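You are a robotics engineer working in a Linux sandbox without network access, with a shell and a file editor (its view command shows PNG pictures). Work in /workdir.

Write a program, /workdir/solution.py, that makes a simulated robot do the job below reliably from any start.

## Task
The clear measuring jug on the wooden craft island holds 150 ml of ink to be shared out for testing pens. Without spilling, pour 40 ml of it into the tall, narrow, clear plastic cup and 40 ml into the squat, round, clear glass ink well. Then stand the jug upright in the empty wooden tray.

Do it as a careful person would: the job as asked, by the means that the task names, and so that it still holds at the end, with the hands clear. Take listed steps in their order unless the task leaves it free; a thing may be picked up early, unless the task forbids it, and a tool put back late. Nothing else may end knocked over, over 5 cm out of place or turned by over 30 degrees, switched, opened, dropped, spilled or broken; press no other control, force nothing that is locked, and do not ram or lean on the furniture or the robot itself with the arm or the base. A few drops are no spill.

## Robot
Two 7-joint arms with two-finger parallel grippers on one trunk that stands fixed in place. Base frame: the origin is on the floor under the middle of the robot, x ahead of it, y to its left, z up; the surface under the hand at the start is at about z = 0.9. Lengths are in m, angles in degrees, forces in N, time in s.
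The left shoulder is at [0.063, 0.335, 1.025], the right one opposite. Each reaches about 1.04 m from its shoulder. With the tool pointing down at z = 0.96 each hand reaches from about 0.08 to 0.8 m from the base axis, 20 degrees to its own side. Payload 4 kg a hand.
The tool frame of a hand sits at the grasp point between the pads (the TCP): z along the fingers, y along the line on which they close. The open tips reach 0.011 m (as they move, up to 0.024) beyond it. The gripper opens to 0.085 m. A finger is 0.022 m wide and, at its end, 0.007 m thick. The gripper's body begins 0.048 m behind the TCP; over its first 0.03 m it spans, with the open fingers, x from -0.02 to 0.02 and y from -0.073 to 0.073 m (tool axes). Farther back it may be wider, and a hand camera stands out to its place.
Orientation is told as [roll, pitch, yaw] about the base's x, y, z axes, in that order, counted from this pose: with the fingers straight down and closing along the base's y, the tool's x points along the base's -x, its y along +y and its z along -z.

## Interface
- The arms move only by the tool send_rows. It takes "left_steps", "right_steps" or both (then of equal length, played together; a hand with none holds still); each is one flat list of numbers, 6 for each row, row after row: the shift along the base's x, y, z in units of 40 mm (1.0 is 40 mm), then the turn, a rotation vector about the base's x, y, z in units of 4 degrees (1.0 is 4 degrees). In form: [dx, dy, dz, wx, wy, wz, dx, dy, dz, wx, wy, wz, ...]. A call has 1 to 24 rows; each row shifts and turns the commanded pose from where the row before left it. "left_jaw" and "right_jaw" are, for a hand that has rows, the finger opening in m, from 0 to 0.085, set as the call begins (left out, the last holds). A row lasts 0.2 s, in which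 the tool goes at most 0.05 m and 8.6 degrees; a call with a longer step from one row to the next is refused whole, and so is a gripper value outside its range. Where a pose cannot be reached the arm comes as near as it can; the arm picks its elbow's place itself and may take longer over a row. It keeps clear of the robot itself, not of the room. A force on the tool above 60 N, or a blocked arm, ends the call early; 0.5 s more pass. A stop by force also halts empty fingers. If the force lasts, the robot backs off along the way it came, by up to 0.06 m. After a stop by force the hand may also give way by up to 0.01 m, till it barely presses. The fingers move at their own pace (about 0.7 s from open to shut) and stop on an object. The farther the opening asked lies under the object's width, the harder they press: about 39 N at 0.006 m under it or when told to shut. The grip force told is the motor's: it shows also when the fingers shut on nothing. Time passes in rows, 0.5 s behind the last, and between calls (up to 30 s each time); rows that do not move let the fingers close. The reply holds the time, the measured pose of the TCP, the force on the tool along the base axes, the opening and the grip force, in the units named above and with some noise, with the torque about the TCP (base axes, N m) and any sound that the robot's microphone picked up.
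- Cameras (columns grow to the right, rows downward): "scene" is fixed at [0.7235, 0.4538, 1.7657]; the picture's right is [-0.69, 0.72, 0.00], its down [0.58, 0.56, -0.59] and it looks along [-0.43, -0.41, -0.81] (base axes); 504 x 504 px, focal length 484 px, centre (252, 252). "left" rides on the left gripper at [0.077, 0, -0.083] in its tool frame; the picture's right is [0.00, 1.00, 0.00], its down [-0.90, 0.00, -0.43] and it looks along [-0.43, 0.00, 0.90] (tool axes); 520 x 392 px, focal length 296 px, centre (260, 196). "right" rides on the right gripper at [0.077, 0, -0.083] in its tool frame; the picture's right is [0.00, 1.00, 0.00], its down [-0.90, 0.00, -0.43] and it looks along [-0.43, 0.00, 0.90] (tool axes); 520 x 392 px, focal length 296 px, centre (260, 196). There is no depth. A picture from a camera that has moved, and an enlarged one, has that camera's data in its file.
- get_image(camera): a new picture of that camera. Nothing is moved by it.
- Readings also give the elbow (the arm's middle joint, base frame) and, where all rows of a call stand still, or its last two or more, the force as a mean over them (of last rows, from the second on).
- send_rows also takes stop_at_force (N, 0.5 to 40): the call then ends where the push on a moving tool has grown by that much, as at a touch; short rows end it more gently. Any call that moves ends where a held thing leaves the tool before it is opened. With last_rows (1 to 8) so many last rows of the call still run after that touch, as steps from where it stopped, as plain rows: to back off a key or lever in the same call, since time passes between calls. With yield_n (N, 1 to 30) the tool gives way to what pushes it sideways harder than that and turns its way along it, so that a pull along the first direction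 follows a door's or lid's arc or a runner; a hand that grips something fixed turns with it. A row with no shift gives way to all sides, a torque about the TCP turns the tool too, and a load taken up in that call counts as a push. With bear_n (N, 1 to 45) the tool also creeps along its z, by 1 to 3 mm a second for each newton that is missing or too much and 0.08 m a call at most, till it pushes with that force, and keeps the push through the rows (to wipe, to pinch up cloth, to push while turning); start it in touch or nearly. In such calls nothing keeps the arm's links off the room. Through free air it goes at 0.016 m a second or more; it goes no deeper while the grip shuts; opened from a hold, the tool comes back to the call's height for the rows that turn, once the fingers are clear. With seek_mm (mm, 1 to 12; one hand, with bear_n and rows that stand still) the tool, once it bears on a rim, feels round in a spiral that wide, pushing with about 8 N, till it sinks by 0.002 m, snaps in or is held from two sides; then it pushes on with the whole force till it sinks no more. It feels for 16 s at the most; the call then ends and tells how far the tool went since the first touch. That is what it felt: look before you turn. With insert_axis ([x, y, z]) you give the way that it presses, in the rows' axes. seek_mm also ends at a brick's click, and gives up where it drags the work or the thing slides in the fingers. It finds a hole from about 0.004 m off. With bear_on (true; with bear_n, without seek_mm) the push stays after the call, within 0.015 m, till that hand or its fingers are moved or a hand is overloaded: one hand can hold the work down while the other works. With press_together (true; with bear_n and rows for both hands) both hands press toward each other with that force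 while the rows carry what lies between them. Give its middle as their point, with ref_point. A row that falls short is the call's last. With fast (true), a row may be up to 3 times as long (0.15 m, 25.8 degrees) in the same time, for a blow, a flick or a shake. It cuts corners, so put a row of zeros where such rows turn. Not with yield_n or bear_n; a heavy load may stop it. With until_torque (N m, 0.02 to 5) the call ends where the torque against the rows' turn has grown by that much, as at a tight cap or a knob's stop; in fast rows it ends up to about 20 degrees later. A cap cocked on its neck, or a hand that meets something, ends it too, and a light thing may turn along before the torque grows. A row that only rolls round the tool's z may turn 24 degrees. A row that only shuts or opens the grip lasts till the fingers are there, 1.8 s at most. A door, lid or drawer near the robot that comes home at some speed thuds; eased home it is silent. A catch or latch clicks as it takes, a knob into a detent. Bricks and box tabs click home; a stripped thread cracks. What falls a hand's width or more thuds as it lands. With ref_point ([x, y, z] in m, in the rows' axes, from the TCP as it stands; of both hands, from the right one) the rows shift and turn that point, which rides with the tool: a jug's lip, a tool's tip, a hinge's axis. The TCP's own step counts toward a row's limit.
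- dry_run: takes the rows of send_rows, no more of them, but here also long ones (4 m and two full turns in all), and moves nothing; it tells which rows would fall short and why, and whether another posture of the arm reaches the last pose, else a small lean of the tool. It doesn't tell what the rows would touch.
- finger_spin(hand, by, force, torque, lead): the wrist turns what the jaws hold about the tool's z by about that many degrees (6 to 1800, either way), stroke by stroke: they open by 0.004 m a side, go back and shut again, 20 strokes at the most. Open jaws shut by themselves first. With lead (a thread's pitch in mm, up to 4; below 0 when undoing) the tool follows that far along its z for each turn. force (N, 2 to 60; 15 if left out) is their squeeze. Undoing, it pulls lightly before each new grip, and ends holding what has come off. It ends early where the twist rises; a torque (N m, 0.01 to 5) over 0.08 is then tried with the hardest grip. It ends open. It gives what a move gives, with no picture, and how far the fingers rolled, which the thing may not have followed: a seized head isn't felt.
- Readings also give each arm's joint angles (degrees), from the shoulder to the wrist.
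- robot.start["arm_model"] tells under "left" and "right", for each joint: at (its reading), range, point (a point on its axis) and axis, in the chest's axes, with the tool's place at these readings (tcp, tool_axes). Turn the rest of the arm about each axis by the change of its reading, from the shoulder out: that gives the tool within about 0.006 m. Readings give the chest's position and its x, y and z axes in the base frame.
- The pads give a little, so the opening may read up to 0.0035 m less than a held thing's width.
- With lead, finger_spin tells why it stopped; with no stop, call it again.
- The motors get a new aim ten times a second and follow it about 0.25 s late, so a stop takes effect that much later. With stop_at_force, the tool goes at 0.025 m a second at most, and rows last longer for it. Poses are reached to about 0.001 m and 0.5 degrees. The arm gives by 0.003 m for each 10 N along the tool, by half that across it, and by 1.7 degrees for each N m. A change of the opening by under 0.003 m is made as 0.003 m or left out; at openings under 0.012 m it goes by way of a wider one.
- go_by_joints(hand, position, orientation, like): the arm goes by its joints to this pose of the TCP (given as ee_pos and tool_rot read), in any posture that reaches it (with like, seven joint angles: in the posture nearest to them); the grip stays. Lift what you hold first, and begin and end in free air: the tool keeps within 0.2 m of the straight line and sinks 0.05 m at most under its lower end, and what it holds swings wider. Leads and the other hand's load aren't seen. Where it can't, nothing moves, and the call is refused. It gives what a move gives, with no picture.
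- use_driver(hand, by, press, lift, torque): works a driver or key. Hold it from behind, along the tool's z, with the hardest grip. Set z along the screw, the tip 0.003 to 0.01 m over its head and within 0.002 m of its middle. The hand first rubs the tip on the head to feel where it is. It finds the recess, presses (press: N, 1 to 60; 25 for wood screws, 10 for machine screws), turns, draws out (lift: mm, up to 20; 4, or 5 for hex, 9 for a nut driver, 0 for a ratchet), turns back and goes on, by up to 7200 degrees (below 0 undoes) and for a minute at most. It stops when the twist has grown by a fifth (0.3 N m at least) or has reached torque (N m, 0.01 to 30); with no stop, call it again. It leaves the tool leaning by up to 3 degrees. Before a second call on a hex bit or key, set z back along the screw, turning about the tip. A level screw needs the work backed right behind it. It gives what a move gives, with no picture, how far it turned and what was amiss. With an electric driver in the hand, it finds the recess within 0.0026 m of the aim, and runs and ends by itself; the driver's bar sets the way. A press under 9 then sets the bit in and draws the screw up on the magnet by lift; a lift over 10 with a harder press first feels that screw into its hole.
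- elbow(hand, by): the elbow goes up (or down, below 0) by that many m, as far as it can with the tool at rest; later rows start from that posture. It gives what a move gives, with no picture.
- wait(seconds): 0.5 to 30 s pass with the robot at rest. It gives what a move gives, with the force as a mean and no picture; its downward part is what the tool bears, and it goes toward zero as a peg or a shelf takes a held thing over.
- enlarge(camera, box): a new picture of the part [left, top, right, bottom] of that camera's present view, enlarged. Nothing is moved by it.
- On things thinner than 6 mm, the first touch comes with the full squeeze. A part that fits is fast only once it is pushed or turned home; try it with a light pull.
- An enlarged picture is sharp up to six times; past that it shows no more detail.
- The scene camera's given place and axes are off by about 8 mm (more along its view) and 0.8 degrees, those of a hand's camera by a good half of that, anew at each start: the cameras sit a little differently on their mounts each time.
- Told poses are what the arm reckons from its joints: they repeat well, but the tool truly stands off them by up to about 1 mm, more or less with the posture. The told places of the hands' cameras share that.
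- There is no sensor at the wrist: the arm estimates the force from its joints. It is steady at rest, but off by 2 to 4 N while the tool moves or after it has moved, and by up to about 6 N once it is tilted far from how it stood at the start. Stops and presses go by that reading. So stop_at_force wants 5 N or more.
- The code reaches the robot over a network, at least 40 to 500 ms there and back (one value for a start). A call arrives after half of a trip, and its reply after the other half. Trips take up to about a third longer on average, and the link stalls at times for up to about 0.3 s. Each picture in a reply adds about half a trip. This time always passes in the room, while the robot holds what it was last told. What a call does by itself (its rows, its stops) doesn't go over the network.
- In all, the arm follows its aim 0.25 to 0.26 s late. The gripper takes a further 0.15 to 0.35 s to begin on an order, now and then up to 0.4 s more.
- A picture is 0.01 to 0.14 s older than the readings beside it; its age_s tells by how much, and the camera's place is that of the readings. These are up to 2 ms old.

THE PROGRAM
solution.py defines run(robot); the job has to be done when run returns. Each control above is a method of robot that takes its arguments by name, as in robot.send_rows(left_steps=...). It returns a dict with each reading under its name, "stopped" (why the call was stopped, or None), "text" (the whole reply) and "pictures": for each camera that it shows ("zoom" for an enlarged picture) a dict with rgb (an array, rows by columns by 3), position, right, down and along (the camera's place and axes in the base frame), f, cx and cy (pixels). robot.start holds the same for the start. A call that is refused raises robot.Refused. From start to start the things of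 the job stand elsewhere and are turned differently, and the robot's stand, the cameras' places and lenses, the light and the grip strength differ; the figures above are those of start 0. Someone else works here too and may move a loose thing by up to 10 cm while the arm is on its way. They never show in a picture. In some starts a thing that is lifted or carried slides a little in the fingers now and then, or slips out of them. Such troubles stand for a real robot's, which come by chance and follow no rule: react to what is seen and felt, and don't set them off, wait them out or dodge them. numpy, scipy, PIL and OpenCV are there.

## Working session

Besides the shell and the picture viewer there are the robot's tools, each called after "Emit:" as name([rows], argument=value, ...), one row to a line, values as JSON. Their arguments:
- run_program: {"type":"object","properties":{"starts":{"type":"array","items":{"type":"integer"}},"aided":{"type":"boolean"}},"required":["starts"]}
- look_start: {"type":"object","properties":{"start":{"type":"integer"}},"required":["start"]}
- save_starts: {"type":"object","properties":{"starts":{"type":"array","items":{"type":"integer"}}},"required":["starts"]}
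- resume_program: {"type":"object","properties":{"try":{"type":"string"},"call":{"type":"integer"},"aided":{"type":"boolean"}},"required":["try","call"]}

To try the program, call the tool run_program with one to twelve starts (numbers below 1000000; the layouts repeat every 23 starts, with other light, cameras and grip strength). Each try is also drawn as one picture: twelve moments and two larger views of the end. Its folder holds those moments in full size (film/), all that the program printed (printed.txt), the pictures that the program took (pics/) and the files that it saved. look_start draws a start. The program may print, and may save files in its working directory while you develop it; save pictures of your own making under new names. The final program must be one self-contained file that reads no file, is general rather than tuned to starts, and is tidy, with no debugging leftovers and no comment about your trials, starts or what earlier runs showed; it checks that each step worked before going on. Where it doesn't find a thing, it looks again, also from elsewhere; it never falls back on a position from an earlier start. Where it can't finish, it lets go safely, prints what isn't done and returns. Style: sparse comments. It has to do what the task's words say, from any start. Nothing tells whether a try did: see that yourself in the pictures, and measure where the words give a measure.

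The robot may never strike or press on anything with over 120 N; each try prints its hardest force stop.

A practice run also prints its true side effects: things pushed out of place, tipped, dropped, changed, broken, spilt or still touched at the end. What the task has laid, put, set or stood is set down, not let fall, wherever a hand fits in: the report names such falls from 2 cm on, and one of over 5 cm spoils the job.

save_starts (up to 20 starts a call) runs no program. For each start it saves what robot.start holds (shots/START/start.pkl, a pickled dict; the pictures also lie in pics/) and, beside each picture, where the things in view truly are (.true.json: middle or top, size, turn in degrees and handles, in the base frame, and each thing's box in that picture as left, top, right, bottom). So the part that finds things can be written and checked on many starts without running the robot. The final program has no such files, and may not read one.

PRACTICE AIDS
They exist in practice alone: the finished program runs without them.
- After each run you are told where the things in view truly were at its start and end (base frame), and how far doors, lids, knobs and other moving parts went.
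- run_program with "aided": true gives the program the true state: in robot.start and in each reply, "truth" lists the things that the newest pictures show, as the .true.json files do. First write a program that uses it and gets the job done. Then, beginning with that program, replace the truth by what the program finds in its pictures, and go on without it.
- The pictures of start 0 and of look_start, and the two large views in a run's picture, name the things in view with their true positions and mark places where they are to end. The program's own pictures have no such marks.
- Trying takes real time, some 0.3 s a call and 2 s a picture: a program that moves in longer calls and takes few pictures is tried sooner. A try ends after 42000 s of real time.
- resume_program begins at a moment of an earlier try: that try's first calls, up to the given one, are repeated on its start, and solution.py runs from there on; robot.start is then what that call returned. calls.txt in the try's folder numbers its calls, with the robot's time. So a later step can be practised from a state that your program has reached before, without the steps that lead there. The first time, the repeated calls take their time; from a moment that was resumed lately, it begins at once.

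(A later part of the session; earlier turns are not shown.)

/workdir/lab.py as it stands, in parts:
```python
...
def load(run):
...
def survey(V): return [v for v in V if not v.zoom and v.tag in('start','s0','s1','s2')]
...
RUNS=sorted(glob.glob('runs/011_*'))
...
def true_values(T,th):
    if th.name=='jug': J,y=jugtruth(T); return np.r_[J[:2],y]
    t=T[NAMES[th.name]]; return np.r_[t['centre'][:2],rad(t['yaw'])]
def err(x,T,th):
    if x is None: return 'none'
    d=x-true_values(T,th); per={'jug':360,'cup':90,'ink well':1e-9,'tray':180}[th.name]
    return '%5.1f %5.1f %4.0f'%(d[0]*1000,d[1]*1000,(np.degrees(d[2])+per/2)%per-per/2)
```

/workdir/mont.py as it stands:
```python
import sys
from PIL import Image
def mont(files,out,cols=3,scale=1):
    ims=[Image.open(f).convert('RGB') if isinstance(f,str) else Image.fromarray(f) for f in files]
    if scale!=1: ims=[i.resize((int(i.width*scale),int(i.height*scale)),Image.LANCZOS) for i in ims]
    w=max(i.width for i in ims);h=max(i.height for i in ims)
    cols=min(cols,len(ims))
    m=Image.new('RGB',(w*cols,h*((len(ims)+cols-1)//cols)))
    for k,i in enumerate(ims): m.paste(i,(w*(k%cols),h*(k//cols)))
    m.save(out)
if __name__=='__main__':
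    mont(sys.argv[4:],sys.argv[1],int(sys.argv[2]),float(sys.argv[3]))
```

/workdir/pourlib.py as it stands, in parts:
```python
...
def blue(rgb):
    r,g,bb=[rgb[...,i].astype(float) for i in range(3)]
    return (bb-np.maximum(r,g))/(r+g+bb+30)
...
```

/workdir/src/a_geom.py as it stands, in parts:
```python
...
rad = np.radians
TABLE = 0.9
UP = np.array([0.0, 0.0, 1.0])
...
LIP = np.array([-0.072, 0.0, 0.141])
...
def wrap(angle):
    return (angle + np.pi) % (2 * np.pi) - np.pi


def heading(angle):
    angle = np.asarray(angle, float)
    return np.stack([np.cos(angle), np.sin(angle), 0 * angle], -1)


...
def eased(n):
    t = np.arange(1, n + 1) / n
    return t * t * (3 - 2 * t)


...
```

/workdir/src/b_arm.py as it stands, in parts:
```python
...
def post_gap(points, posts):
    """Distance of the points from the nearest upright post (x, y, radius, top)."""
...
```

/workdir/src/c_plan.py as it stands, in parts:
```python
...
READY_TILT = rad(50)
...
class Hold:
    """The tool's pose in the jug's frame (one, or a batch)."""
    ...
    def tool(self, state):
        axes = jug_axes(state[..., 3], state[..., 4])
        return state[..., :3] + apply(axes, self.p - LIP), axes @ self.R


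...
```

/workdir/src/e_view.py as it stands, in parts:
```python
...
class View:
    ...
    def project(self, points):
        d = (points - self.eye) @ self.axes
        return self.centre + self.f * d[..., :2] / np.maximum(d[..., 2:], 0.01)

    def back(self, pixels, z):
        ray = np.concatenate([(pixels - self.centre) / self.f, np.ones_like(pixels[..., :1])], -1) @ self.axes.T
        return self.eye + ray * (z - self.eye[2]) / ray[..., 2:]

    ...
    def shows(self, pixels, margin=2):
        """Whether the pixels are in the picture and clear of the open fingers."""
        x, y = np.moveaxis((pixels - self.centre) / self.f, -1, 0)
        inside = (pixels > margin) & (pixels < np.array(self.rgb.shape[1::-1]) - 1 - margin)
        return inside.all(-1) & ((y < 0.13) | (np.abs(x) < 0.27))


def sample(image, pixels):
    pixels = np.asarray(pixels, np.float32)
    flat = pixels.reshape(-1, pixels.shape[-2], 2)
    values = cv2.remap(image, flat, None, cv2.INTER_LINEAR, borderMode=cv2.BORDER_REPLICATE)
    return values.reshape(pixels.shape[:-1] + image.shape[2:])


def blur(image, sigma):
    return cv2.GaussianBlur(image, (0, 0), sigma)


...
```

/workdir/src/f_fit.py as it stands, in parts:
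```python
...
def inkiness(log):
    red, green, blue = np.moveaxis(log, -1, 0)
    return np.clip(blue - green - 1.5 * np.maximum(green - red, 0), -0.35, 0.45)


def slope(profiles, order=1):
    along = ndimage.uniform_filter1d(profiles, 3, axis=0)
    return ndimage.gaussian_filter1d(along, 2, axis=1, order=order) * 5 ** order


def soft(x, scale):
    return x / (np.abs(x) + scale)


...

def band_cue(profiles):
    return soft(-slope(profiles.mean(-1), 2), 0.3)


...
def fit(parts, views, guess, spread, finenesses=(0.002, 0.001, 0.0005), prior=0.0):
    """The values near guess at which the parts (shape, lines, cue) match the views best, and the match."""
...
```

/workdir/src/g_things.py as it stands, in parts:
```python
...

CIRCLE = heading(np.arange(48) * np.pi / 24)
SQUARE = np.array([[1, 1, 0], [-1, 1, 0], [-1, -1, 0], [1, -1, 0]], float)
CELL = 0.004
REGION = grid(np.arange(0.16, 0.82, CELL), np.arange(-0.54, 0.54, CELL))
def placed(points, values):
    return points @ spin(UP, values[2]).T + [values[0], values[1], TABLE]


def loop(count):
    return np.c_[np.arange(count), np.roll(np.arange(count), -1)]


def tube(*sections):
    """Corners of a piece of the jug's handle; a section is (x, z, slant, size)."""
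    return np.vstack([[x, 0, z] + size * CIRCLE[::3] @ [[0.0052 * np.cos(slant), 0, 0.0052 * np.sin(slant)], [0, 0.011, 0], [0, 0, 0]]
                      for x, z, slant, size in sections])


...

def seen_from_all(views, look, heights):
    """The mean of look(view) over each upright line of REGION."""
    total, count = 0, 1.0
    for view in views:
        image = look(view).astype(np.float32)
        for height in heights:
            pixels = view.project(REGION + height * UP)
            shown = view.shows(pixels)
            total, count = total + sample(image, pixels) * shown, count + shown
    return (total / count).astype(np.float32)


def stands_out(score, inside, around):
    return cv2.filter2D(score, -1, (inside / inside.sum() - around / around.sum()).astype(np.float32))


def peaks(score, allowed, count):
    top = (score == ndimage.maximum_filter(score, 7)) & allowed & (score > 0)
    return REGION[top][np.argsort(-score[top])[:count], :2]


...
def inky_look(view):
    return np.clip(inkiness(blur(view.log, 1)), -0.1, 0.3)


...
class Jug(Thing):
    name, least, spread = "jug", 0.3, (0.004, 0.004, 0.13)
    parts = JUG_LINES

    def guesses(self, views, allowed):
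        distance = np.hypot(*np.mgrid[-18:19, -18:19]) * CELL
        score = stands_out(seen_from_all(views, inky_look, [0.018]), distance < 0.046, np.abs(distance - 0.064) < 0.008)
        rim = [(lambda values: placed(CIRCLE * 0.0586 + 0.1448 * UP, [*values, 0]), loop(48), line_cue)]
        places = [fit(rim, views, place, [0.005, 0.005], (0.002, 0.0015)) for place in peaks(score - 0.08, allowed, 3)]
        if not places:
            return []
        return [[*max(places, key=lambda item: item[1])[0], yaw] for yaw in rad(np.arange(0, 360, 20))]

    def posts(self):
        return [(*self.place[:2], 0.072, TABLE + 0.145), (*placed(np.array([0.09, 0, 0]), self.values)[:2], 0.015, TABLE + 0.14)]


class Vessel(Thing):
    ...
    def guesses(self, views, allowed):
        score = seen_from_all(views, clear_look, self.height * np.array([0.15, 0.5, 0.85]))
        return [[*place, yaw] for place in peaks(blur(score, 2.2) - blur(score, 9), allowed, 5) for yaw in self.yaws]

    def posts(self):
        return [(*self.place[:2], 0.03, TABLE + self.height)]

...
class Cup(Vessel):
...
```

View /workdir/tmp/m.png

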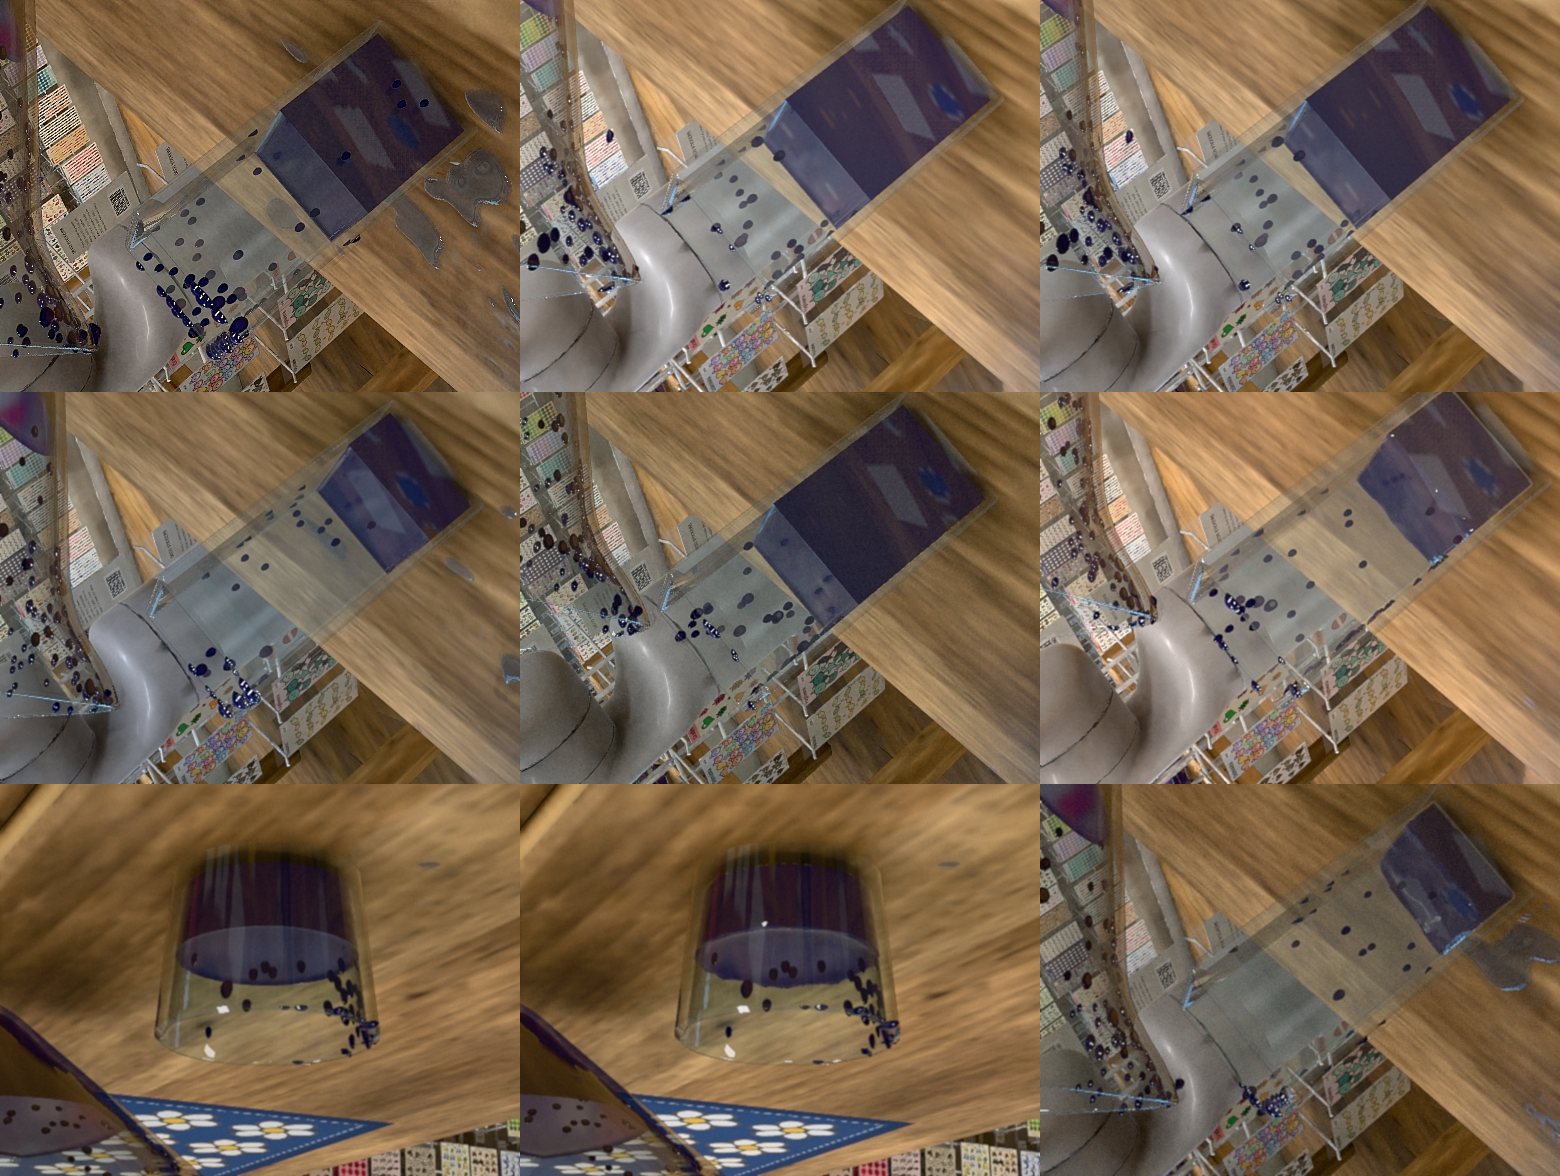

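```bash
cd /workdir && cat > tmp/d8.py <<'EOF'
exec(open('lab.py').read())
def clutter(views):
    flats=[]
    for view in views:
        pixels=view.project(REGION); grey=sample(blur(view.log.mean(2),1.5),pixels)
        flats.append((grey-blur(grey,3),view.shows(pixels)))
    clear=[]
    for view,(a,sa) in zip(views,flats):
        flat=np.zeros(a.shape,bool)
        for other,(b,sb) in zip(views,flats):
            if np.linalg.norm(other.eye-view.eye)>.1:
                flat|=sa&sb&(blur(a*b,4)>.8*np.sqrt(blur(a*a,4)*blur(b*b,4))+2e-4)
        log=blur(view.log,1.5); wood=(log[...,0]-log[...,2]>.3).astype(np.float32)
        clear.append((cv2.erode(wood,np.ones((3,3))),flat.astype(np.float32)))
    top=np.zeros(REGION.shape[:2]); standing=np.ones(top.shape,bool)
    for h in np.arange(0,.2,.02):
        seen=np.zeros(top.shape,int); free=np.zeros(top.shape,bool)
        for view,(wood,flat) in zip(views,clear):
            px=view.project(REGION+h*UP); shown=view.shows(px)&(view.eye[2]>TABLE+h+.02)
            land=((view.back(px,TABLE)-REGION[0,0])/CELL)[...,1::-1]
            seen+=shown; free|=shown&((sample(wood,px)>.5)|(sample(flat,land)>.5))
        standing&=~free&((seen>0)|(h>0))
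        top[ndimage.binary_opening(standing,iterations=2)]=h+.02
    return top
ims=[]
for run in RUNS:
    V,M=load(run); S=survey(V); t=time.time(); top=clutter(S); T=V[-1].truth
    im=cv2.resize(np.dstack([np.clip(top*1200,0,255).astype(np.uint8)]*3),None,fx=1.45,fy=1.45)
    for k,t_ in T.items():
        c=(np.array(t_['centre'])-REGION[0,0])/CELL*1.45; cv2.circle(im,(int(c[1]),int(c[0])),3,(255,0,0) if t_['foot_top_z'][1]>.96 else (0,200,0),-1)
    ims.append(im)
print(time.time()-t,{k:(t['size'],t['foot_top_z']) for k,t in T.items()})
mont(ims,'tmp/m.png',4)
EOF
python3 tmp/d8.py
```

```text
Traceback (most recent call last):
  File "/workdir/tmp/d8.py", line 30, in <module>
    c=(np.array(t_['centre'])-REGION[0,0])/CELL*1.45; cv2.circle(im,(int(c[1]),int(c[0])),3,(255,0,0) if t_['foot_top_z'][1]>.96 else (0,200,0),-1)
                                                                                                         ~~^^^^^^^^^^^^^^
KeyError: 'foot_top_z'
```

View /workdir/tmp/m.png

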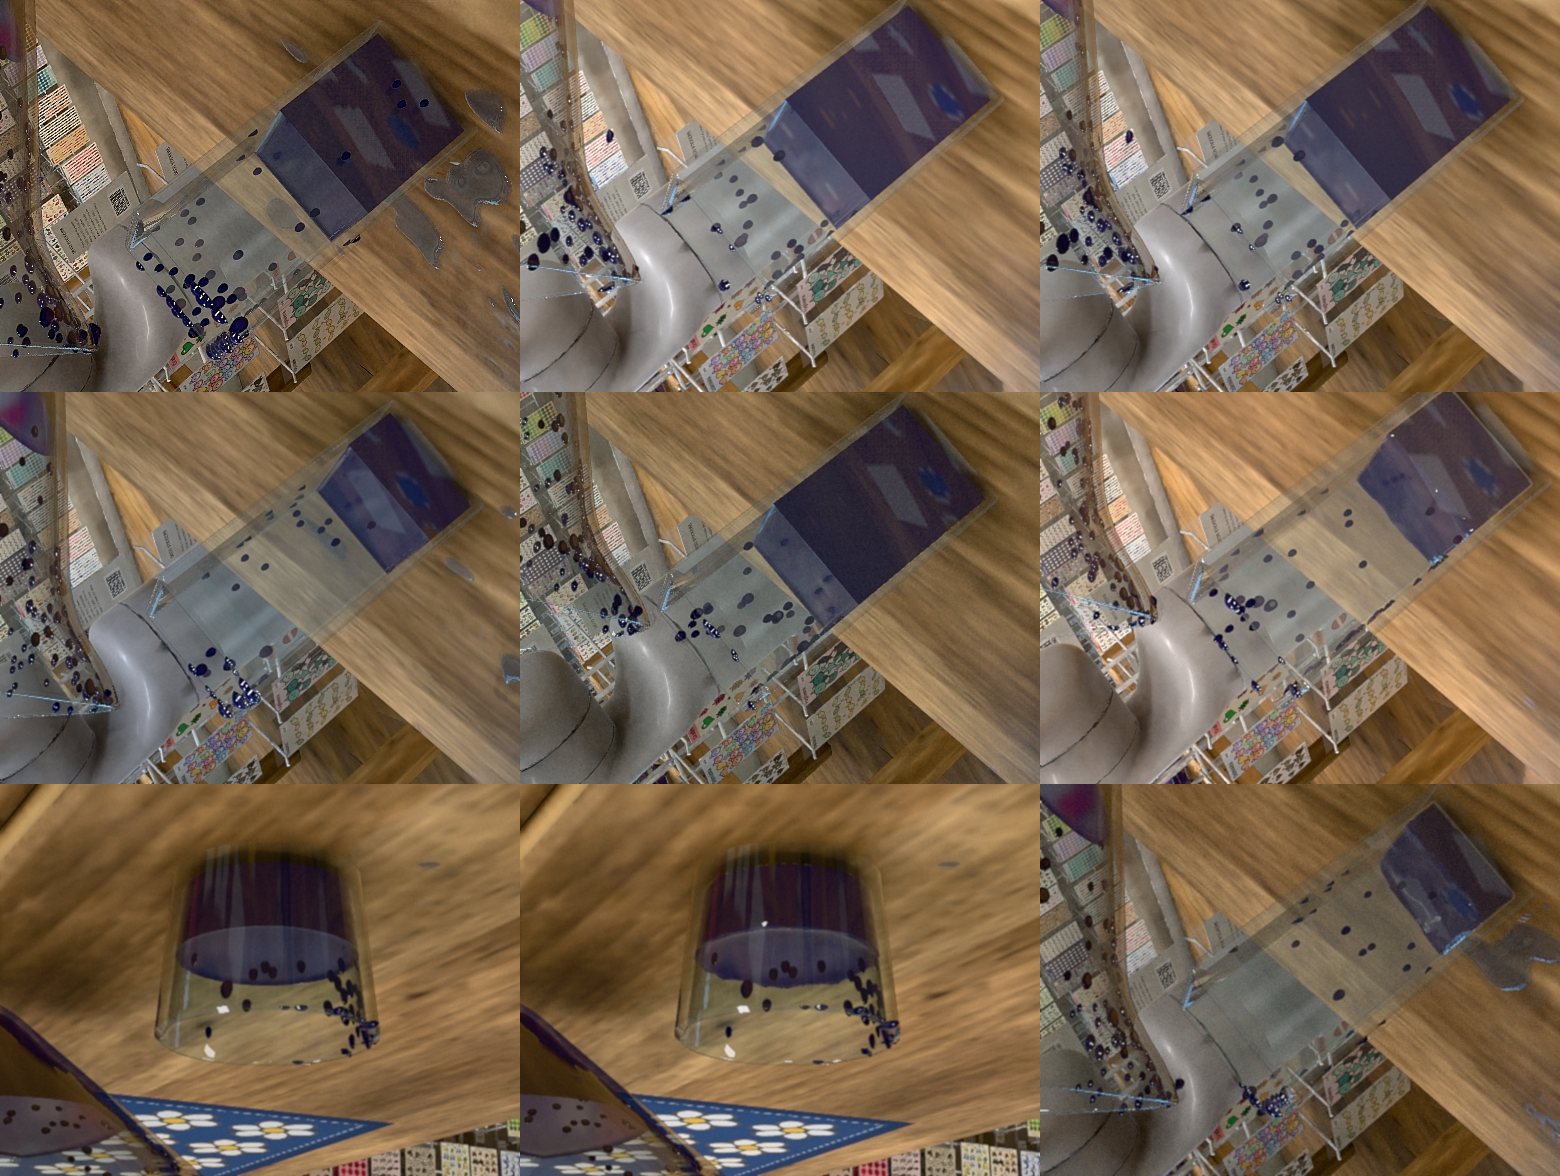

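```bash
cd /workdir && sed -i "s/(255,0,0) if t_\['foot_top_z'\]\[1\]>.96 else (0,200,0)/(255,0,0) if t_['centre'][2]>.93 else (0,200,0)/; s/(t\['size'\],t\['foot_top_z'\])/(t.get('size'),t['centre'])/" tmp/d8.py && python3 tmp/d8.py
```

```text
0.4065670967102051 {'measuring jug': ([0.173, 0.12, 0.145], [0.446, 0.232, 0.972]), 'pen cup': ([0.04, 0.04, 0.085], [0.625, 0.18, 0.942]), 'ink well': ([0.06, 0.058, 0.045], [0.377, -0.001, 0.923]), 'finished work tray': ([0.26, 0.2, 0.035], [0.554, -0.121, 0.917]), 'paste pump': (None, [0.549, -0.361, 1.044]), 'paste dispenser': ([0.076, 0.076, 0.112], [0.53, -0.361, 0.956]), 'swatch card': ([0.06, 0.1, 0.002], [0.75, -0.01, 0.901]), 'yellow paint cake': ([0.072, 0.072, 0.016], [0.85, -0.19, 0.908]), 'blue paint cake': ([0.072, 0.072, 0.016], [0.85, -0.09, 0.908]), 'ink swab': ([0.147, 0.006, 0.008], [0.7, 0.134, 0.904]), 'book plate stamp': ([0.062, 0.032, 0.074], [0.85, 0.16, 0.937]), 'blue ink pad': ([0.1, 0.07, 0.014], [0.85, 0.28, 0.907]), 'wrapping cloth': (None, [0.56, 0.57, 0.9]), 'paste pot': ([0.07, 0.068, 0.045], [0.63, -0.361, 0.923])}
```

View /workdir/tmp/m.png

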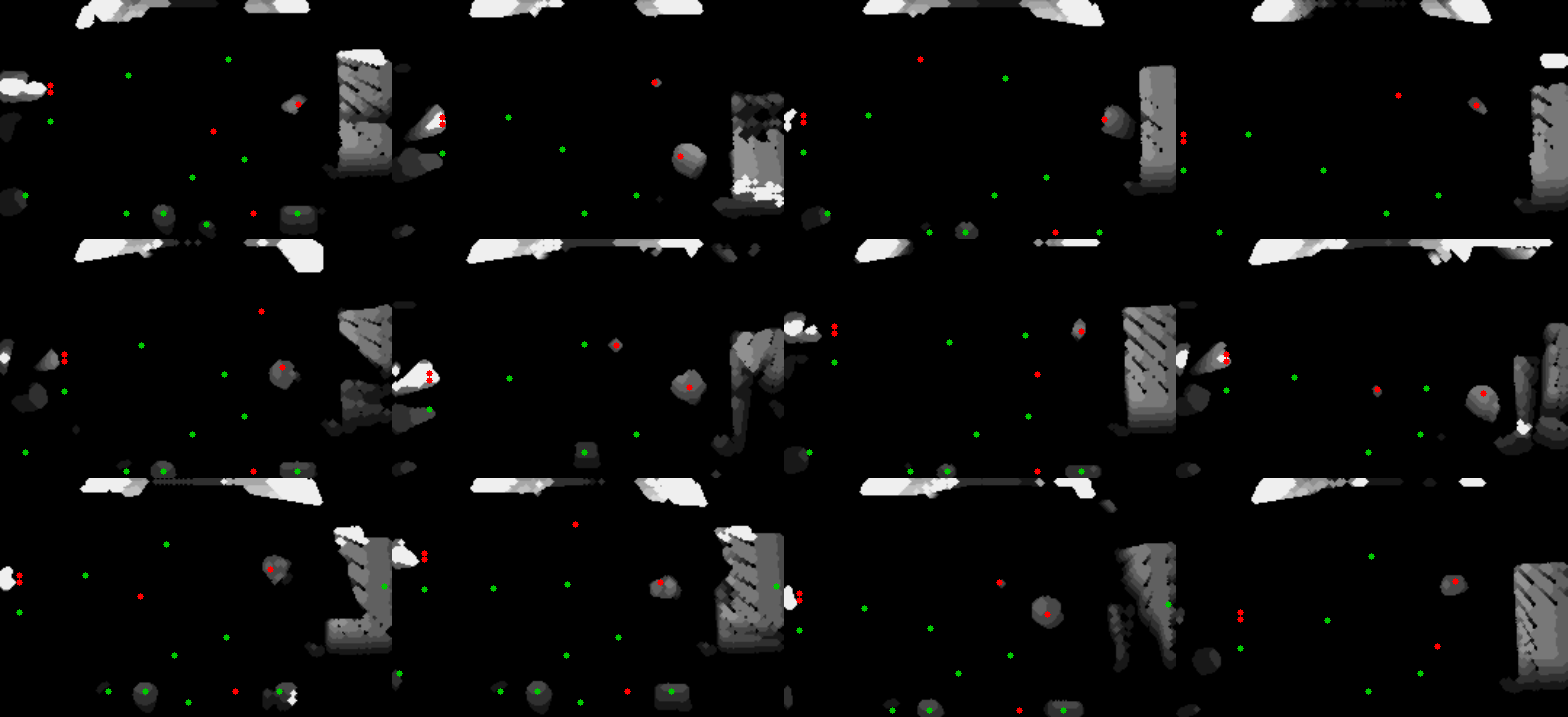

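```bash
cd /workdir && cat > tmp/d8.py <<'EOF'
exec(open('lab.py').read())
def warmth(view):
    log=cv2.medianBlur(view.rgb,13).astype(np.float32)+12
    w=np.log(log[...,0]/log[...,2])
    return w/np.percentile(w,70),log.mean(2)
def pale_look(view):
    w,b=warmth(view)
    return (np.abs(w-.15)<.4)&(b>70)
def bare_look(view):
    return warmth(view)[0]>.55
ims=[]
for run in RUNS:
    V,M=load(run); S=survey(V); t=time.time(); T=V[-1].truth
    a=seen_from_all(S,pale_look,[.02,.05,.08]); b=seen_from_all(S,bare_look,[0])
    im=cv2.resize(np.clip(np.dstack([(a>.6)*255,a*255,b*150]),0,255).astype(np.uint8),None,fx=1.45,fy=1.45)
    for k,t_ in T.items():
        c=(np.array(t_['centre'])-REGION[0,0])/CELL*1.45; cv2.circle(im,(int(c[1]),int(c[0])),3,(255,0,0) if t_['centre'][2]>.93 else (255,255,255),-1)
    ims.append(im)
mont(ims,'tmp/m.png',4)
EOF
python3 tmp/d8.py; cat > tmp/d9.py <<'EOF'
import json,numpy as np
for s in range(23):
    T={}
    for c in ['scene','left','right']:
        for t in json.load(open(f'shots/{s}/pics/000_{c}.true.json'))['things']: T.setdefault(t['name'],t)
    tr=T['finished work tray']; y=np.radians(tr['yaw']); R=np.array([[np.cos(y),-np.sin(y)],[np.sin(y),np.cos(y)]])
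    p=np.array(T['paste dispenser']['centre'][:2]); d=np.abs((p-tr['centre'][:2])@R)-[.13,.1]
    print(s,'pump',p,'gap to tray %.3f'%(np.linalg.norm(np.maximum(d,0))-.038),'cup',T['pen cup']['centre'][:2],'well',T['ink well']['centre'][:2],'jug',T['measuring jug']['centre'][:2],T['measuring jug']['yaw'],'tray',tr['centre'][:2])
EOF
python3 tmp/d9.py
```

```text
0 pump [ 0.396 -0.4  ] gap to tray 0.074 cup [0.523, 0.05] well [0.325, 0.09] jug [0.447, 0.284] 126.0 tray [0.369, -0.186]
1 pump [ 0.484 -0.4  ] gap to tray 0.042 cup [0.387, 0.183] well [0.573, -0.069] jug [0.593, 0.257] -85.0 tray [0.484, -0.22]Traceback (most recent call last):
  File "/workdir/tmp/d9.py", line 7, in <module>
    p=np.array(T['paste dispenser']['centre'][:2]); d=np.abs((p-tr['centre'][:2])@R)-[.13,.1]
               ~^^^^^^^^^^^^^^^^^^^
KeyError: 'paste dispenser'
```

View /workdir/tmp/m.png

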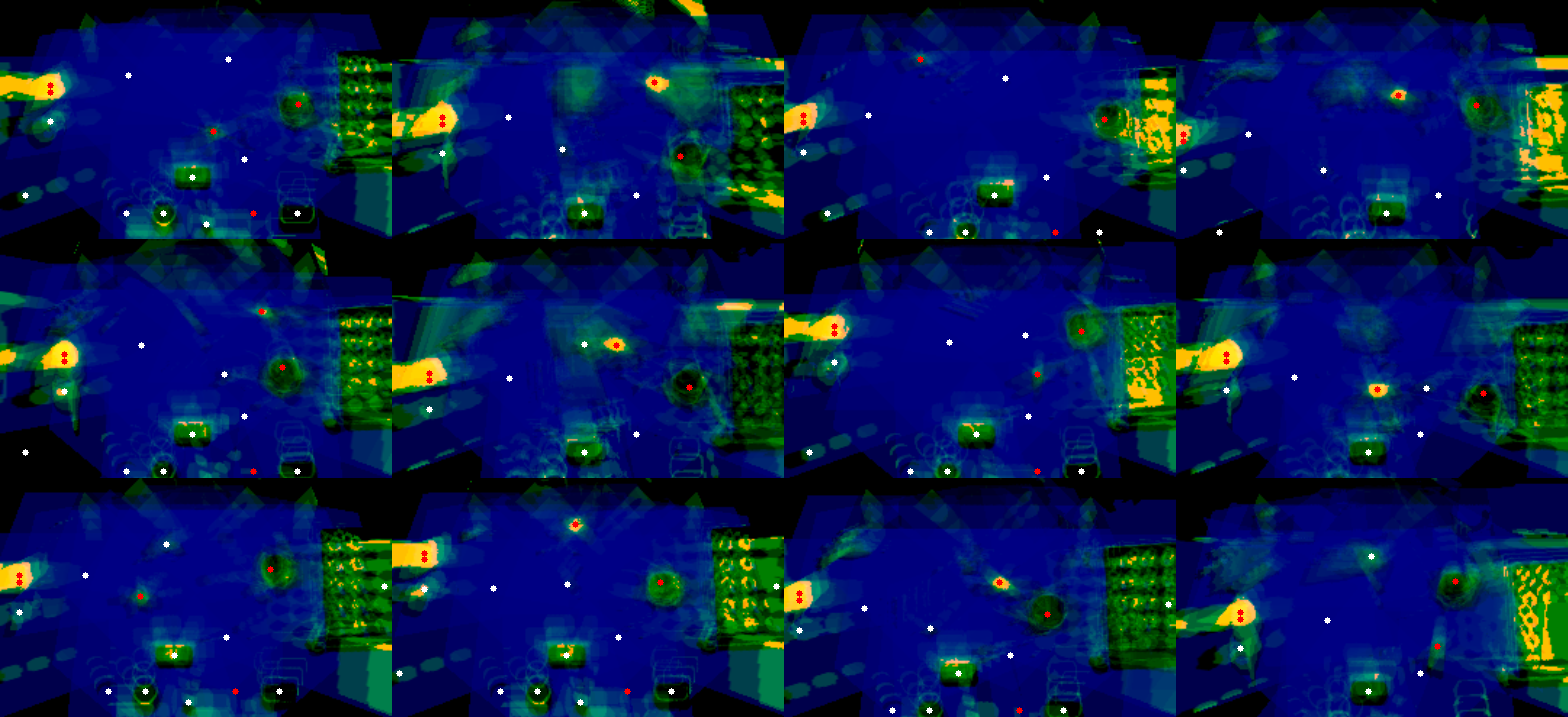

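```bash
cd /workdir && cat > tmp/d10.py <<'EOF'
import pickle,numpy as np
L=pickle.load(open('runs/010_start146/log.pkl','rb'))
for tag,k,r in L[1:14]:
    if 'left_ee_pos' in r: print(tag,len(k.get('left_steps',[]))//6,r['time_s'],r['left_ee_pos'],r['left_tool_rot'],r['left_grip_width'],r['left_grip_force'],r['stopped'])
    if r.get('stopped'): print(r['text'][:900]); print(np.cumsum(np.reshape(k['left_steps'],(-1,6)),0)[:8].round(2)*40)
EOF
python3 tmp/d10.py; ls runs/010_start146/film
```

```text
go_by_joints: 0 9.4 [0.504, 0.3466, 1.0971] [0.0, 0.2, 178.8] 0.0852 0.1 None
go_by_joints: 0 22.7 [0.504, 0.3467, 1.0972] [0.0, 0.2, 178.8] 0.0852 0.1 None
send_rows:empty0 6 25.2 [0.5041, 0.3463, 1.0268] [0.0, 0.1, 178.8] 0.0852 0.0 None
send_rows:empty0 1 27.5 [0.5043, 0.3464, 1.0272] [0.0, 0.2, 178.8] 0.0488 24.3 None
send_rows:shut 16 29.1 [0.5028, 0.3447, 1.1422] [-2.2, 0.2, 178.3] 0.0384 0.1 stopped in row 5 (left hand): the held thing left the tool; the commanded pose is now the measured one
time_s: 29.1
left_ee_pos: [0.5028, 0.3447, 1.1422]
left_tool_rot: [-2.2, 0.2, 178.3]
left_ft_force: [-0.8, -0.2, 0.6]
left_torque: [0.1, -0.08, -0.02]
left_grip_width: 0.0384
left_grip_force: 0.1
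left_joint angles: [13.9, 18.0, 22.0, 68.1, -4.5, 94.6, 8.5]
left_elbow: [0.1901, 0.304, 1.424]
right_ee_pos: [0.6231, -0.0466, 1.0319]
right_tool_rot: [-0.2, -46.4, 119.3]
right_ft_force: [1.4, 2.2, -1.9]
right_torque: [0.09, 0.27, -0.02]
right_grip_width: 0.0852
right_grip_force: 0.1
right_joint angles: [0.4, 62.6, -34.9, 27.8, 164.4, -102.1, 96.5]
right_elbow: [0.4319, -0.3339, 1.2221]
left joints allow a turn about the tool's z of: [180.0, -220.0]
chest position: [0.0, 0.0002, 1.0248]
chest axes: [[1.0, 0.0001, 0.0], [-0.0001, 1.0, 0.0001], [0.0, -0.0001, 1.0]]
stopped in row 5 (left hand): the held thing left the tool; the commanded pose is now the measured one
[[  0.    0.   17.2  -0.   -0.   -0. ]
 [  0.    0.   55.2  -0.   -0.   -0. ]
 [ -0.   -0.4  93.6   2.8  -0.   -1.2]
 [ -0.4  -2.4 114.   19.2  -0.4  -7.6]
 [ -0.8  -5.6 120.   48.   -1.6 -19.2]
 [ -0.  -10.8 127.6  86.4  -4.  -34.8]
 [  2.4 -16.8 135.6 132.4  -8.4 -53.2]
 [  6.4 -24.8 143.2 183.6 -15.2 -73.6]]
send_rows:shut 11 32.1 [0.568, 0.2387, 1.0878] [-49.9, -0.1, 158.9] 0.0 18.3 None
send_rows:tilt 24 37.8 [0.553, 0.1978, 1.0881] [-70.4, 0.0, 159.0] 0.0 17.8 None
00_0s.png
01_9s.png
02_9s.png
03_23s.png
04_23s.png
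05_23s.png
06_29s.png
07_29s.png
08_38s.png
09_43s.png
10_43s.png
11_43s.png
```

```bash
cd /workdir && python3 - <<'EOF'
s=open('src/g_things.py').read()
s=s.replace('''    return np.clip(inkiness(blur(view.log, 1)), -0.1, 0.3)
''','''    return np.clip(inkiness(blur(view.log, 1)) / 0.15, 0, 1)


def warmth(view):
    """About 1 on wood, 0 on white and grey, below 0 on blue."""
    rgb = cv2.medianBlur(view.rgb, 9) + np.float32(12)
    ratio = np.log(rgb[..., 0] / rgb[..., 2])
    return ratio / max(np.percentile(ratio, 70), 0.3)


def pale_look(view):
    warm = warmth(view)
    return (warm < 0.55) & (ndimage.minimum_filter(warm, 15) > -0.35) & (view.rgb.mean(2) > 60)


def clutter(views, known):
    """Posts over the pale things that stand up from the table."""
    tall = ndimage.binary_opening(seen_from_all(views, pale_look, [0.02, 0.05, 0.08]) > 0.55, iterations=4)
    tall &= (post_gap(REGION, known) > 0.025) & (REGION[..., 0] > 0.25)
    return [(x, y, 0.045, TABLE + 0.17) for x, y, _ in REGION[::8, ::8][tall[::8, ::8]]]
''')
a=s.index('    def guesses(self, views, allowed):\n        distance'); b=s.index('    def posts',a)
s=s[:a]+'''    def guesses(self, views, allowed):
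        distance = np.hypot(*np.mgrid[-18:19, -18:19]) * CELL
        score = stands_out(seen_from_all(views, inky_look, [0.015]), distance < 0.046, np.abs(distance - 0.064) < 0.008)
        ink = [(lambda values: placed(ink_in_jug(UP, self.amount), [*values, 0]), None, ink_cue)]
        places = [fit(ink, views, place, [0.005, 0.005], (0.003, 0.002)) for place in peaks(score - 0.2, allowed, 3)]
        self.dbg = places
        if not places:
            return []
        return [[*max(places, key=lambda item: item[1])[0], yaw] for yaw in rad(np.arange(0, 360, 20))]

'''+s[b:]
s=s.replace('''    parts = JUG_LINES
''','''    parts, amount = JUG_LINES, 150.0
''')
a=s.index('def tube('); b=s.index('def seen_from_all')
jug=s[a:b]; s=s[:a]+s[b:]
a=s.index('CIRCLE = '); b=s.index('CELL =')
s=s[:a]+s[b:]
a=s.index('def loop('); b=s.index('def seen_from_all'); s=s[:a]+s[b:]
open('src/h_things.py','w').write(s)
import os; os.remove('src/g_things.py')
open('src/g_jug.py','w').write('''

# ---------------------------------------------------------------- the jug and its ink

CIRCLE = heading(np.arange(48) * np.pi / 24)
SQUARE = np.array([[1, 1, 0], [-1, 1, 0], [-1, -1, 0], [1, -1, 0]], float)
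AROUND = np.arange(72) * np.pi / 36
SPOUT = np.exp(-((AROUND - np.pi) / 0.294) ** 2)[:, None]
FLOOR, BORE, TAPER = 0.0035, 0.0474, 0.072


def loop(count):
    return np.c_[np.arange(count), np.roll(np.arange(count), -1)]


def handle_piece(*sections):
    """Corners of an oval tube; a section is (x, z, slant, size)."""
    a, b, _ = CIRCLE[::3].T
    return np.vstack([[x, 0, z] + size * np.c_[0.0052 * a * np.cos(slant), 0.011 * b, 0.0052 * a * np.sin(slant)]
                      for x, z, slant, size in sections])


def scale_marks():
    heights = np.repeat([0.0205, 0.0365, 0.052, 0.067, 0.081, 0.095, 0.108, 0.121], 2)[:, None]
    corners = heading(rad(np.tile([249, 258, 249, 266], 4))) * (0.0498 + 0.0608 * heights) + UP * heights
    return corners, np.arange(16).reshape(8, 2), red_cue


JUG_LINES = [
    (heading(AROUND) * (0.0586 + 0.0124 * SPOUT) + UP * (0.1448 - 0.001 * SPOUT), loop(72), line_cue),
    (handle_piece((0.093, 0.0305, 0, 0.5), (0.093, 0.0355, 0, 1), (0.0958, 0.118, 0, 1)), None, line_cue),
    (handle_piece((0.058, 0.1347, 1.57, 1), (0.079, 0.1347, 1.57, 1), (0.091, 0.13, 0.79, 1), (0.0958, 0.118, 0, 1)),
     None, line_cue),
    scale_marks()]


def amount_under(tilt, level):
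    """How much the tilted jug holds up to a level, counted from its origin."""
    z = np.linspace(FLOOR, 0.145, 142, endpoint=False) + 0.0005
    tilt, level, radius = np.asarray(tilt)[..., None], np.asarray(level)[..., None], BORE + TAPER * z
    c = np.clip((z * np.cos(tilt) - level) / (radius * np.maximum(np.sin(tilt), 0.01)), -1, 1)
    return 1000 * (radius ** 2 * (np.arccos(c) - c * np.sqrt(1 - c * c))).sum(-1)


def ink_in_jug(up, amount):
    """Corners of the ink in the jug's frame, in which up is the vertical."""
    slant, levels = max(np.hypot(up[0], up[1]), 1e-6), np.linspace(-0.05, 0.04, 46)
    level = np.interp(amount, amount_under(np.arcsin(slant), levels), levels)
    arc = np.linspace(-1, 1, 32) * np.arccos(np.clip((FLOOR * up[2] - level) / (slant * BORE), -1, 1))
    z = (level + slant * BORE * np.cos(arc)) / (up[2] - slant * TAPER * np.cos(arc))
    z = np.r_[np.clip(z, FLOOR, 0.145), np.full(32, FLOOR)][:, None]
    return np.tile(heading(arc + np.arctan2(-up[1], -up[0])), (2, 1)) * (BORE + TAPER * z) + UP * z


def measure_hold(views, hold, tool, amount):
    """The hold and the jug's amount as the views show them, and their match."""
    p, axes = tool[0], tool[1] @ hold.R.T

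    def shape(corners):
        def posed(values):
            turned = axes @ Rotation.from_rotvec(values[3:6]).as_matrix()
            inside = ink_in_jug(turned[2], values[6]) if corners is None else corners
            return p + axes @ values[:3] + (inside - hold.p) @ turned.T
        return posed

    parts = [(shape(corners), lines, cue) for corners, lines, cue in JUG_LINES + [(None, None, ink_cue)]]
    values, match = fit(parts, views, [0, 0, 0, 0, 0, 0, amount], [0.0015, 0.002, 0.004, 0.05, 0.035, 0.03, 10],
                        (0.004, 0.002, 0.001, 0.0006), prior=0.001)
    back = Rotation.from_rotvec(-values[3:6]).as_matrix()
    return Hold(hold.p - back @ values[:3], back @ hold.R), values[6], match


def dose_tilts(top):
    """The jug's tilt row by row: up to top, a moment there, and back."""
    return READY_TILT + (top - READY_TILT) * np.r_[eased(10), 1, 1, 1 - eased(7)]


def outflow(amount, top):
    """What a dose pours from a jug that holds amount: the lip acts as a weir."""
    tilts = np.interp(np.arange(0, 18, 0.25), range(19), dose_tilts(top))
    left = amount
    for room in amount_under(tilts, LIP[0] * np.sin(tilts) + LIP[2] * np.cos(tilts)):
        left = left - 0.011 * np.maximum(left - room, 0) ** 1.5
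    return amount - left
''')
s=open('src/f_fit.py').read()
s=s.replace('''def band_cue''','''def red_cue(profiles):
    return soft(-slope(profiles[..., 0] - profiles[..., 1], 2), 0.2)


def band_cue''')
open('src/f_fit.py','w').write(s)
EOF
cat > tmp/d4.py <<'EOF'
exec(open('lab.py').read())
for run in RUNS:
    V,M=load(run); S=survey(V); T=V[-1].truth; out=[]; allowed=np.ones(REGION.shape[:2],bool)
    th=Jug()
    Z=[v for v in V if v.zoom and v.tag=='s2measuring jug']
    for W in (S,S+Z):
        G=th.guesses(W,allowed); F=[th.match(W,g,th.spread,(.003,.0015)) for g in G]; tv=true_values(T,th)
        good=[m for x,m in F if abs(wrap(x[2]-tv[2]))<.2]; bad=[m for x,m in F if abs(wrap(x[2]-tv[2]))>=.2]
        x,m=th.match(W,max(F,key=lambda r:r[1])[0],np.multiply(th.spread,.5))
        out.append('%s m%.2f (%.2f/%.2f)'%(err(x,T,th),m,max(good+[0]),max(bad)))
    P=[v for v in V if v.zoom and v.tag=='pre']
    x,m=th.match(P,x,[.002,.002,.04],(.0012,.0006)); out.append('%s m%.2f'%(err(x,T,th),m))
    x2,m=th.match(P,x+[.03,.02,0],[.002,.002,.04],(.0012,.0006)); out.append('off m%.2f'%m)
    th.values=x; cu=Cup(); cu.values=true_values(T,cu); cl=np.array(clutter(S,th.posts()+cu.posts()))
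    print(run[-2:],' | '.join(out),[round(m,2) for _,m in th.dbg],len(cl),cl[:,1].max().round(2) if len(cl) else None)
t=rad(np.arange(60,80,2)); print(amount_under(t,LIP[0]*np.sin(t)+LIP[2]*np.cos(t)),[round(outflow(150,x),1) for x in t])
EOF
python3 tmp/d4.py
```

```text
23   2.6  -2.3    1 m0.13 (0.11/0.09) |   2.7  -2.3    1 m0.13 (0.11/0.08) |   1.3  -1.5    0 m0.18 | off m0.08 [np.float64(0.32), np.float64(0.17)] 11 -0.38
24   0.0   3.2    2 m0.15 (0.14/0.11) |   0.0   3.1    2 m0.16 (0.14/0.11) |  -0.9   1.7    1 m0.21 | off m0.03 [np.float64(0.33)] 10 -0.38
25  -3.7  -1.5    2 m0.20 (0.20/0.18) |  -3.9  -1.1    2 m0.24 (0.24/0.20) |  -4.0   1.1    1 m0.25 | off m0.04 [np.float64(0.34)] 6 -0.48
26  -0.9  -0.2    1 m0.11 (0.12/0.08) |  -1.1  -0.3    1 m0.12 (0.13/0.07) |  -0.6   1.3    1 m0.21 | off m0.06 [np.float64(0.33)] 4 -0.51
27  -0.3   1.7    1 m0.15 (0.15/0.08) |  -0.1   1.7    1 m0.15 (0.15/0.08) |  -0.6   3.2    2 m0.18 | off m0.06 [np.float64(0.34), np.float64(0.14)] 8 -0.35
28   0.4  -0.5    0 m0.14 (0.15/0.10) |   1.3  -2.0    1 m0.16 (0.15/0.10) |   1.1  -1.2    2 m0.17 | off m0.04 [np.float64(0.37)] 8 -0.41
29   0.8   0.1    1 m0.20 (0.19/0.12) |   1.0   0.0    1 m0.20 (0.20/0.12) |  -0.0   0.9    1 m0.15 | off m0.07 [np.float64(0.15), np.float64(0.29)] 9 -0.38
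32   1.7  -2.4    0 m0.16 (0.15/0.10) |   1.5  -1.9    0 m0.17 (0.15/0.09) |   1.9  -2.1   -0 m0.21 | off m0.06 [np.float64(0.31)] 11 -0.38
33  -2.2   1.2    2 m0.17 (0.16/0.08) |  -1.8   0.8    1 m0.20 (0.19/0.10) |  -0.9  -0.2    1 m0.20 | off m0.05 [np.float64(0.37), np.float64(0.18)] 5 -0.48
34   0.3   1.3    0 m0.13 (0.12/0.09) |  -0.4   1.0    1 m0.14 (0.13/0.08) |   0.1   1.2    1 m0.17 | off m0.07 [np.float64(0.33), np.float64(0.15)] 8 -0.41
36  -1.4  -1.2    1 m0.11 (0.12/0.09) |  -4.8   0.8  135 m0.07 (0.00/0.10) |  -3.6   5.2  131 m0.03 | off m0.03 [np.float64(0.36), np.float64(0.15)] 7 -0.48
41   2.2   0.7    1 m0.13 (0.14/0.10) |   2.0   1.6    2 m0.15 (0.16/0.11) |   1.8   1.5    2 m0.18 | off m0.02 [np.float64(0.34)] 5 -0.35
[206.708 170.914 137.97  107.988  81.1    57.478  37.357  21.068   9.069   1.947] [np.float64(0.0), np.float64(0.0), np.float64(4.1), np.float64(25.3), np.float64(48.7), np.float64(70.7), np.float64(90.2), np.float64(106.6), np.float64(119.4), np.float64(128.2)]
```

```bash
cd /workdir && cat > tmp/d4.py <<'EOF'
exec(open('lab.py').read())
Lr=JUG_LINES
HT=[(c,l,tint_cue) for c,l,_ in Lr[1:3]]
for run in RUNS:
    V,M=load(run); S=survey(V); T=V[-1].truth; out=[]; allowed=np.ones(REGION.shape[:2],bool)
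    th=Jug(); G=th.guesses(S,allowed)
    Z=[v for v in V if v.zoom and v.tag.endswith('measuring jug') and v.tag[0]=='s' and v.hand=='left']
    for W,P in ((Z,Lr),(Z,Lr[:3]),(Z,Lr+HT),(S,Lr+HT)):
        th.parts=P
        F=[th.match(W,g,th.spread,(.002,.001)) for g in G]; tv=true_values(T,th)
        good=[m for x,m in F if abs(wrap(x[2]-tv[2]))<.2]; bad=[m for x,m in F if abs(wrap(x[2]-tv[2]))>=.2]
        x,m=th.match(W,max(F,key=lambda r:r[1])[0],np.multiply(th.spread,.3),(.001,.0006))
        out.append('%s m%.2f (%.2f/%.2f)'%(err(x,T,th),m,max(good+[0]),max(bad)))
    print(run[-2:],len(Z),' | '.join(out))
EOF
python3 tmp/d4.py
```

```text
23 3   2.7  -2.0    1 m0.19 (0.17/0.10) |   1.7  -2.3    0 m0.23 (0.21/0.12) |   2.7  -2.1    1 m0.16 (0.17/0.07) |   2.9  -2.6    1 m0.12 (0.12/0.08)
24 2  -1.0   2.7    2 m0.21 (0.20/0.10) |   0.7   3.9    0 m0.18 (0.17/0.10) |  -0.9   2.8    2 m0.18 (0.20/0.06) |   0.3   3.3    2 m0.18 (0.18/0.06)
25 2  -4.0  -0.9    2 m0.27 (0.27/0.13) |  -2.2  -0.7    1 m0.25 (0.24/0.11) |  -4.0  -0.9    2 m0.23 (0.24/0.09) |  -3.7  -1.4    2 m0.18 (0.18/0.12)
26 3  -0.9  -0.3    1 m0.19 (0.21/0.10) |  -0.5  -1.0    0 m0.21 (0.22/0.12) |  -1.0  -0.4    1 m0.17 (0.20/0.07) |  -0.6   0.1    1 m0.13 (0.13/0.06)
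27 3  -0.2   1.6    1 m0.20 (0.21/0.11) |   0.5  -0.2   -0 m0.26 (0.25/0.10) |  -0.2   1.6    1 m0.19 (0.21/0.06) |  -0.4   1.7    1 m0.15 (0.16/0.06)
28 2   1.7  -2.4    1 m0.18 (0.18/0.07) |   1.2  -1.1    0 m0.24 (0.22/0.09) |   1.5  -2.5    1 m0.17 (0.19/0.07) |   1.0  -2.3    1 m0.16 (0.16/0.08)
29 3   0.8  -0.3    1 m0.20 (0.22/0.12) |   0.5   1.0    0 m0.26 (0.24/0.09) |   1.0   0.0    1 m0.18 (0.21/0.07) |   0.9   0.0    1 m0.19 (0.19/0.07)
32 2   1.6  -2.1    0 m0.21 (0.21/0.10) |   1.3  -3.0   -1 m0.23 (0.21/0.11) |   1.7  -2.1    0 m0.18 (0.19/0.06) |   1.5  -2.2   -0 m0.17 (0.16/0.08)
33 3  -2.0   0.8    1 m0.22 (0.23/0.11) |  -0.1   0.9   -0 m0.26 (0.24/0.09) |  -2.0   0.7    1 m0.20 (0.23/0.06) |  -2.2   0.9    1 m0.18 (0.18/0.07)
34 3  -0.6   0.9    1 m0.20 (0.21/0.12) |   0.1  -0.3    0 m0.24 (0.21/0.11) |  -0.5   0.8    1 m0.20 (0.22/0.06) |  -0.0   1.3    1 m0.15 (0.15/0.06)
36 3  -0.7  -1.3    1 m0.17 (0.18/0.11) |  -1.0   0.4   -0 m0.24 (0.22/0.11) |  -0.6  -1.2    1 m0.16 (0.19/0.07) |  -0.9  -0.2   -0 m0.14 (0.15/0.07)
41 3   2.3   0.8    1 m0.20 (0.21/0.15) |   1.8  -0.1    0 m0.26 (0.25/0.14) |   2.3   0.8    1 m0.19 (0.20/0.08) |   2.4   0.4    1 m0.16 (0.15/0.07)
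```

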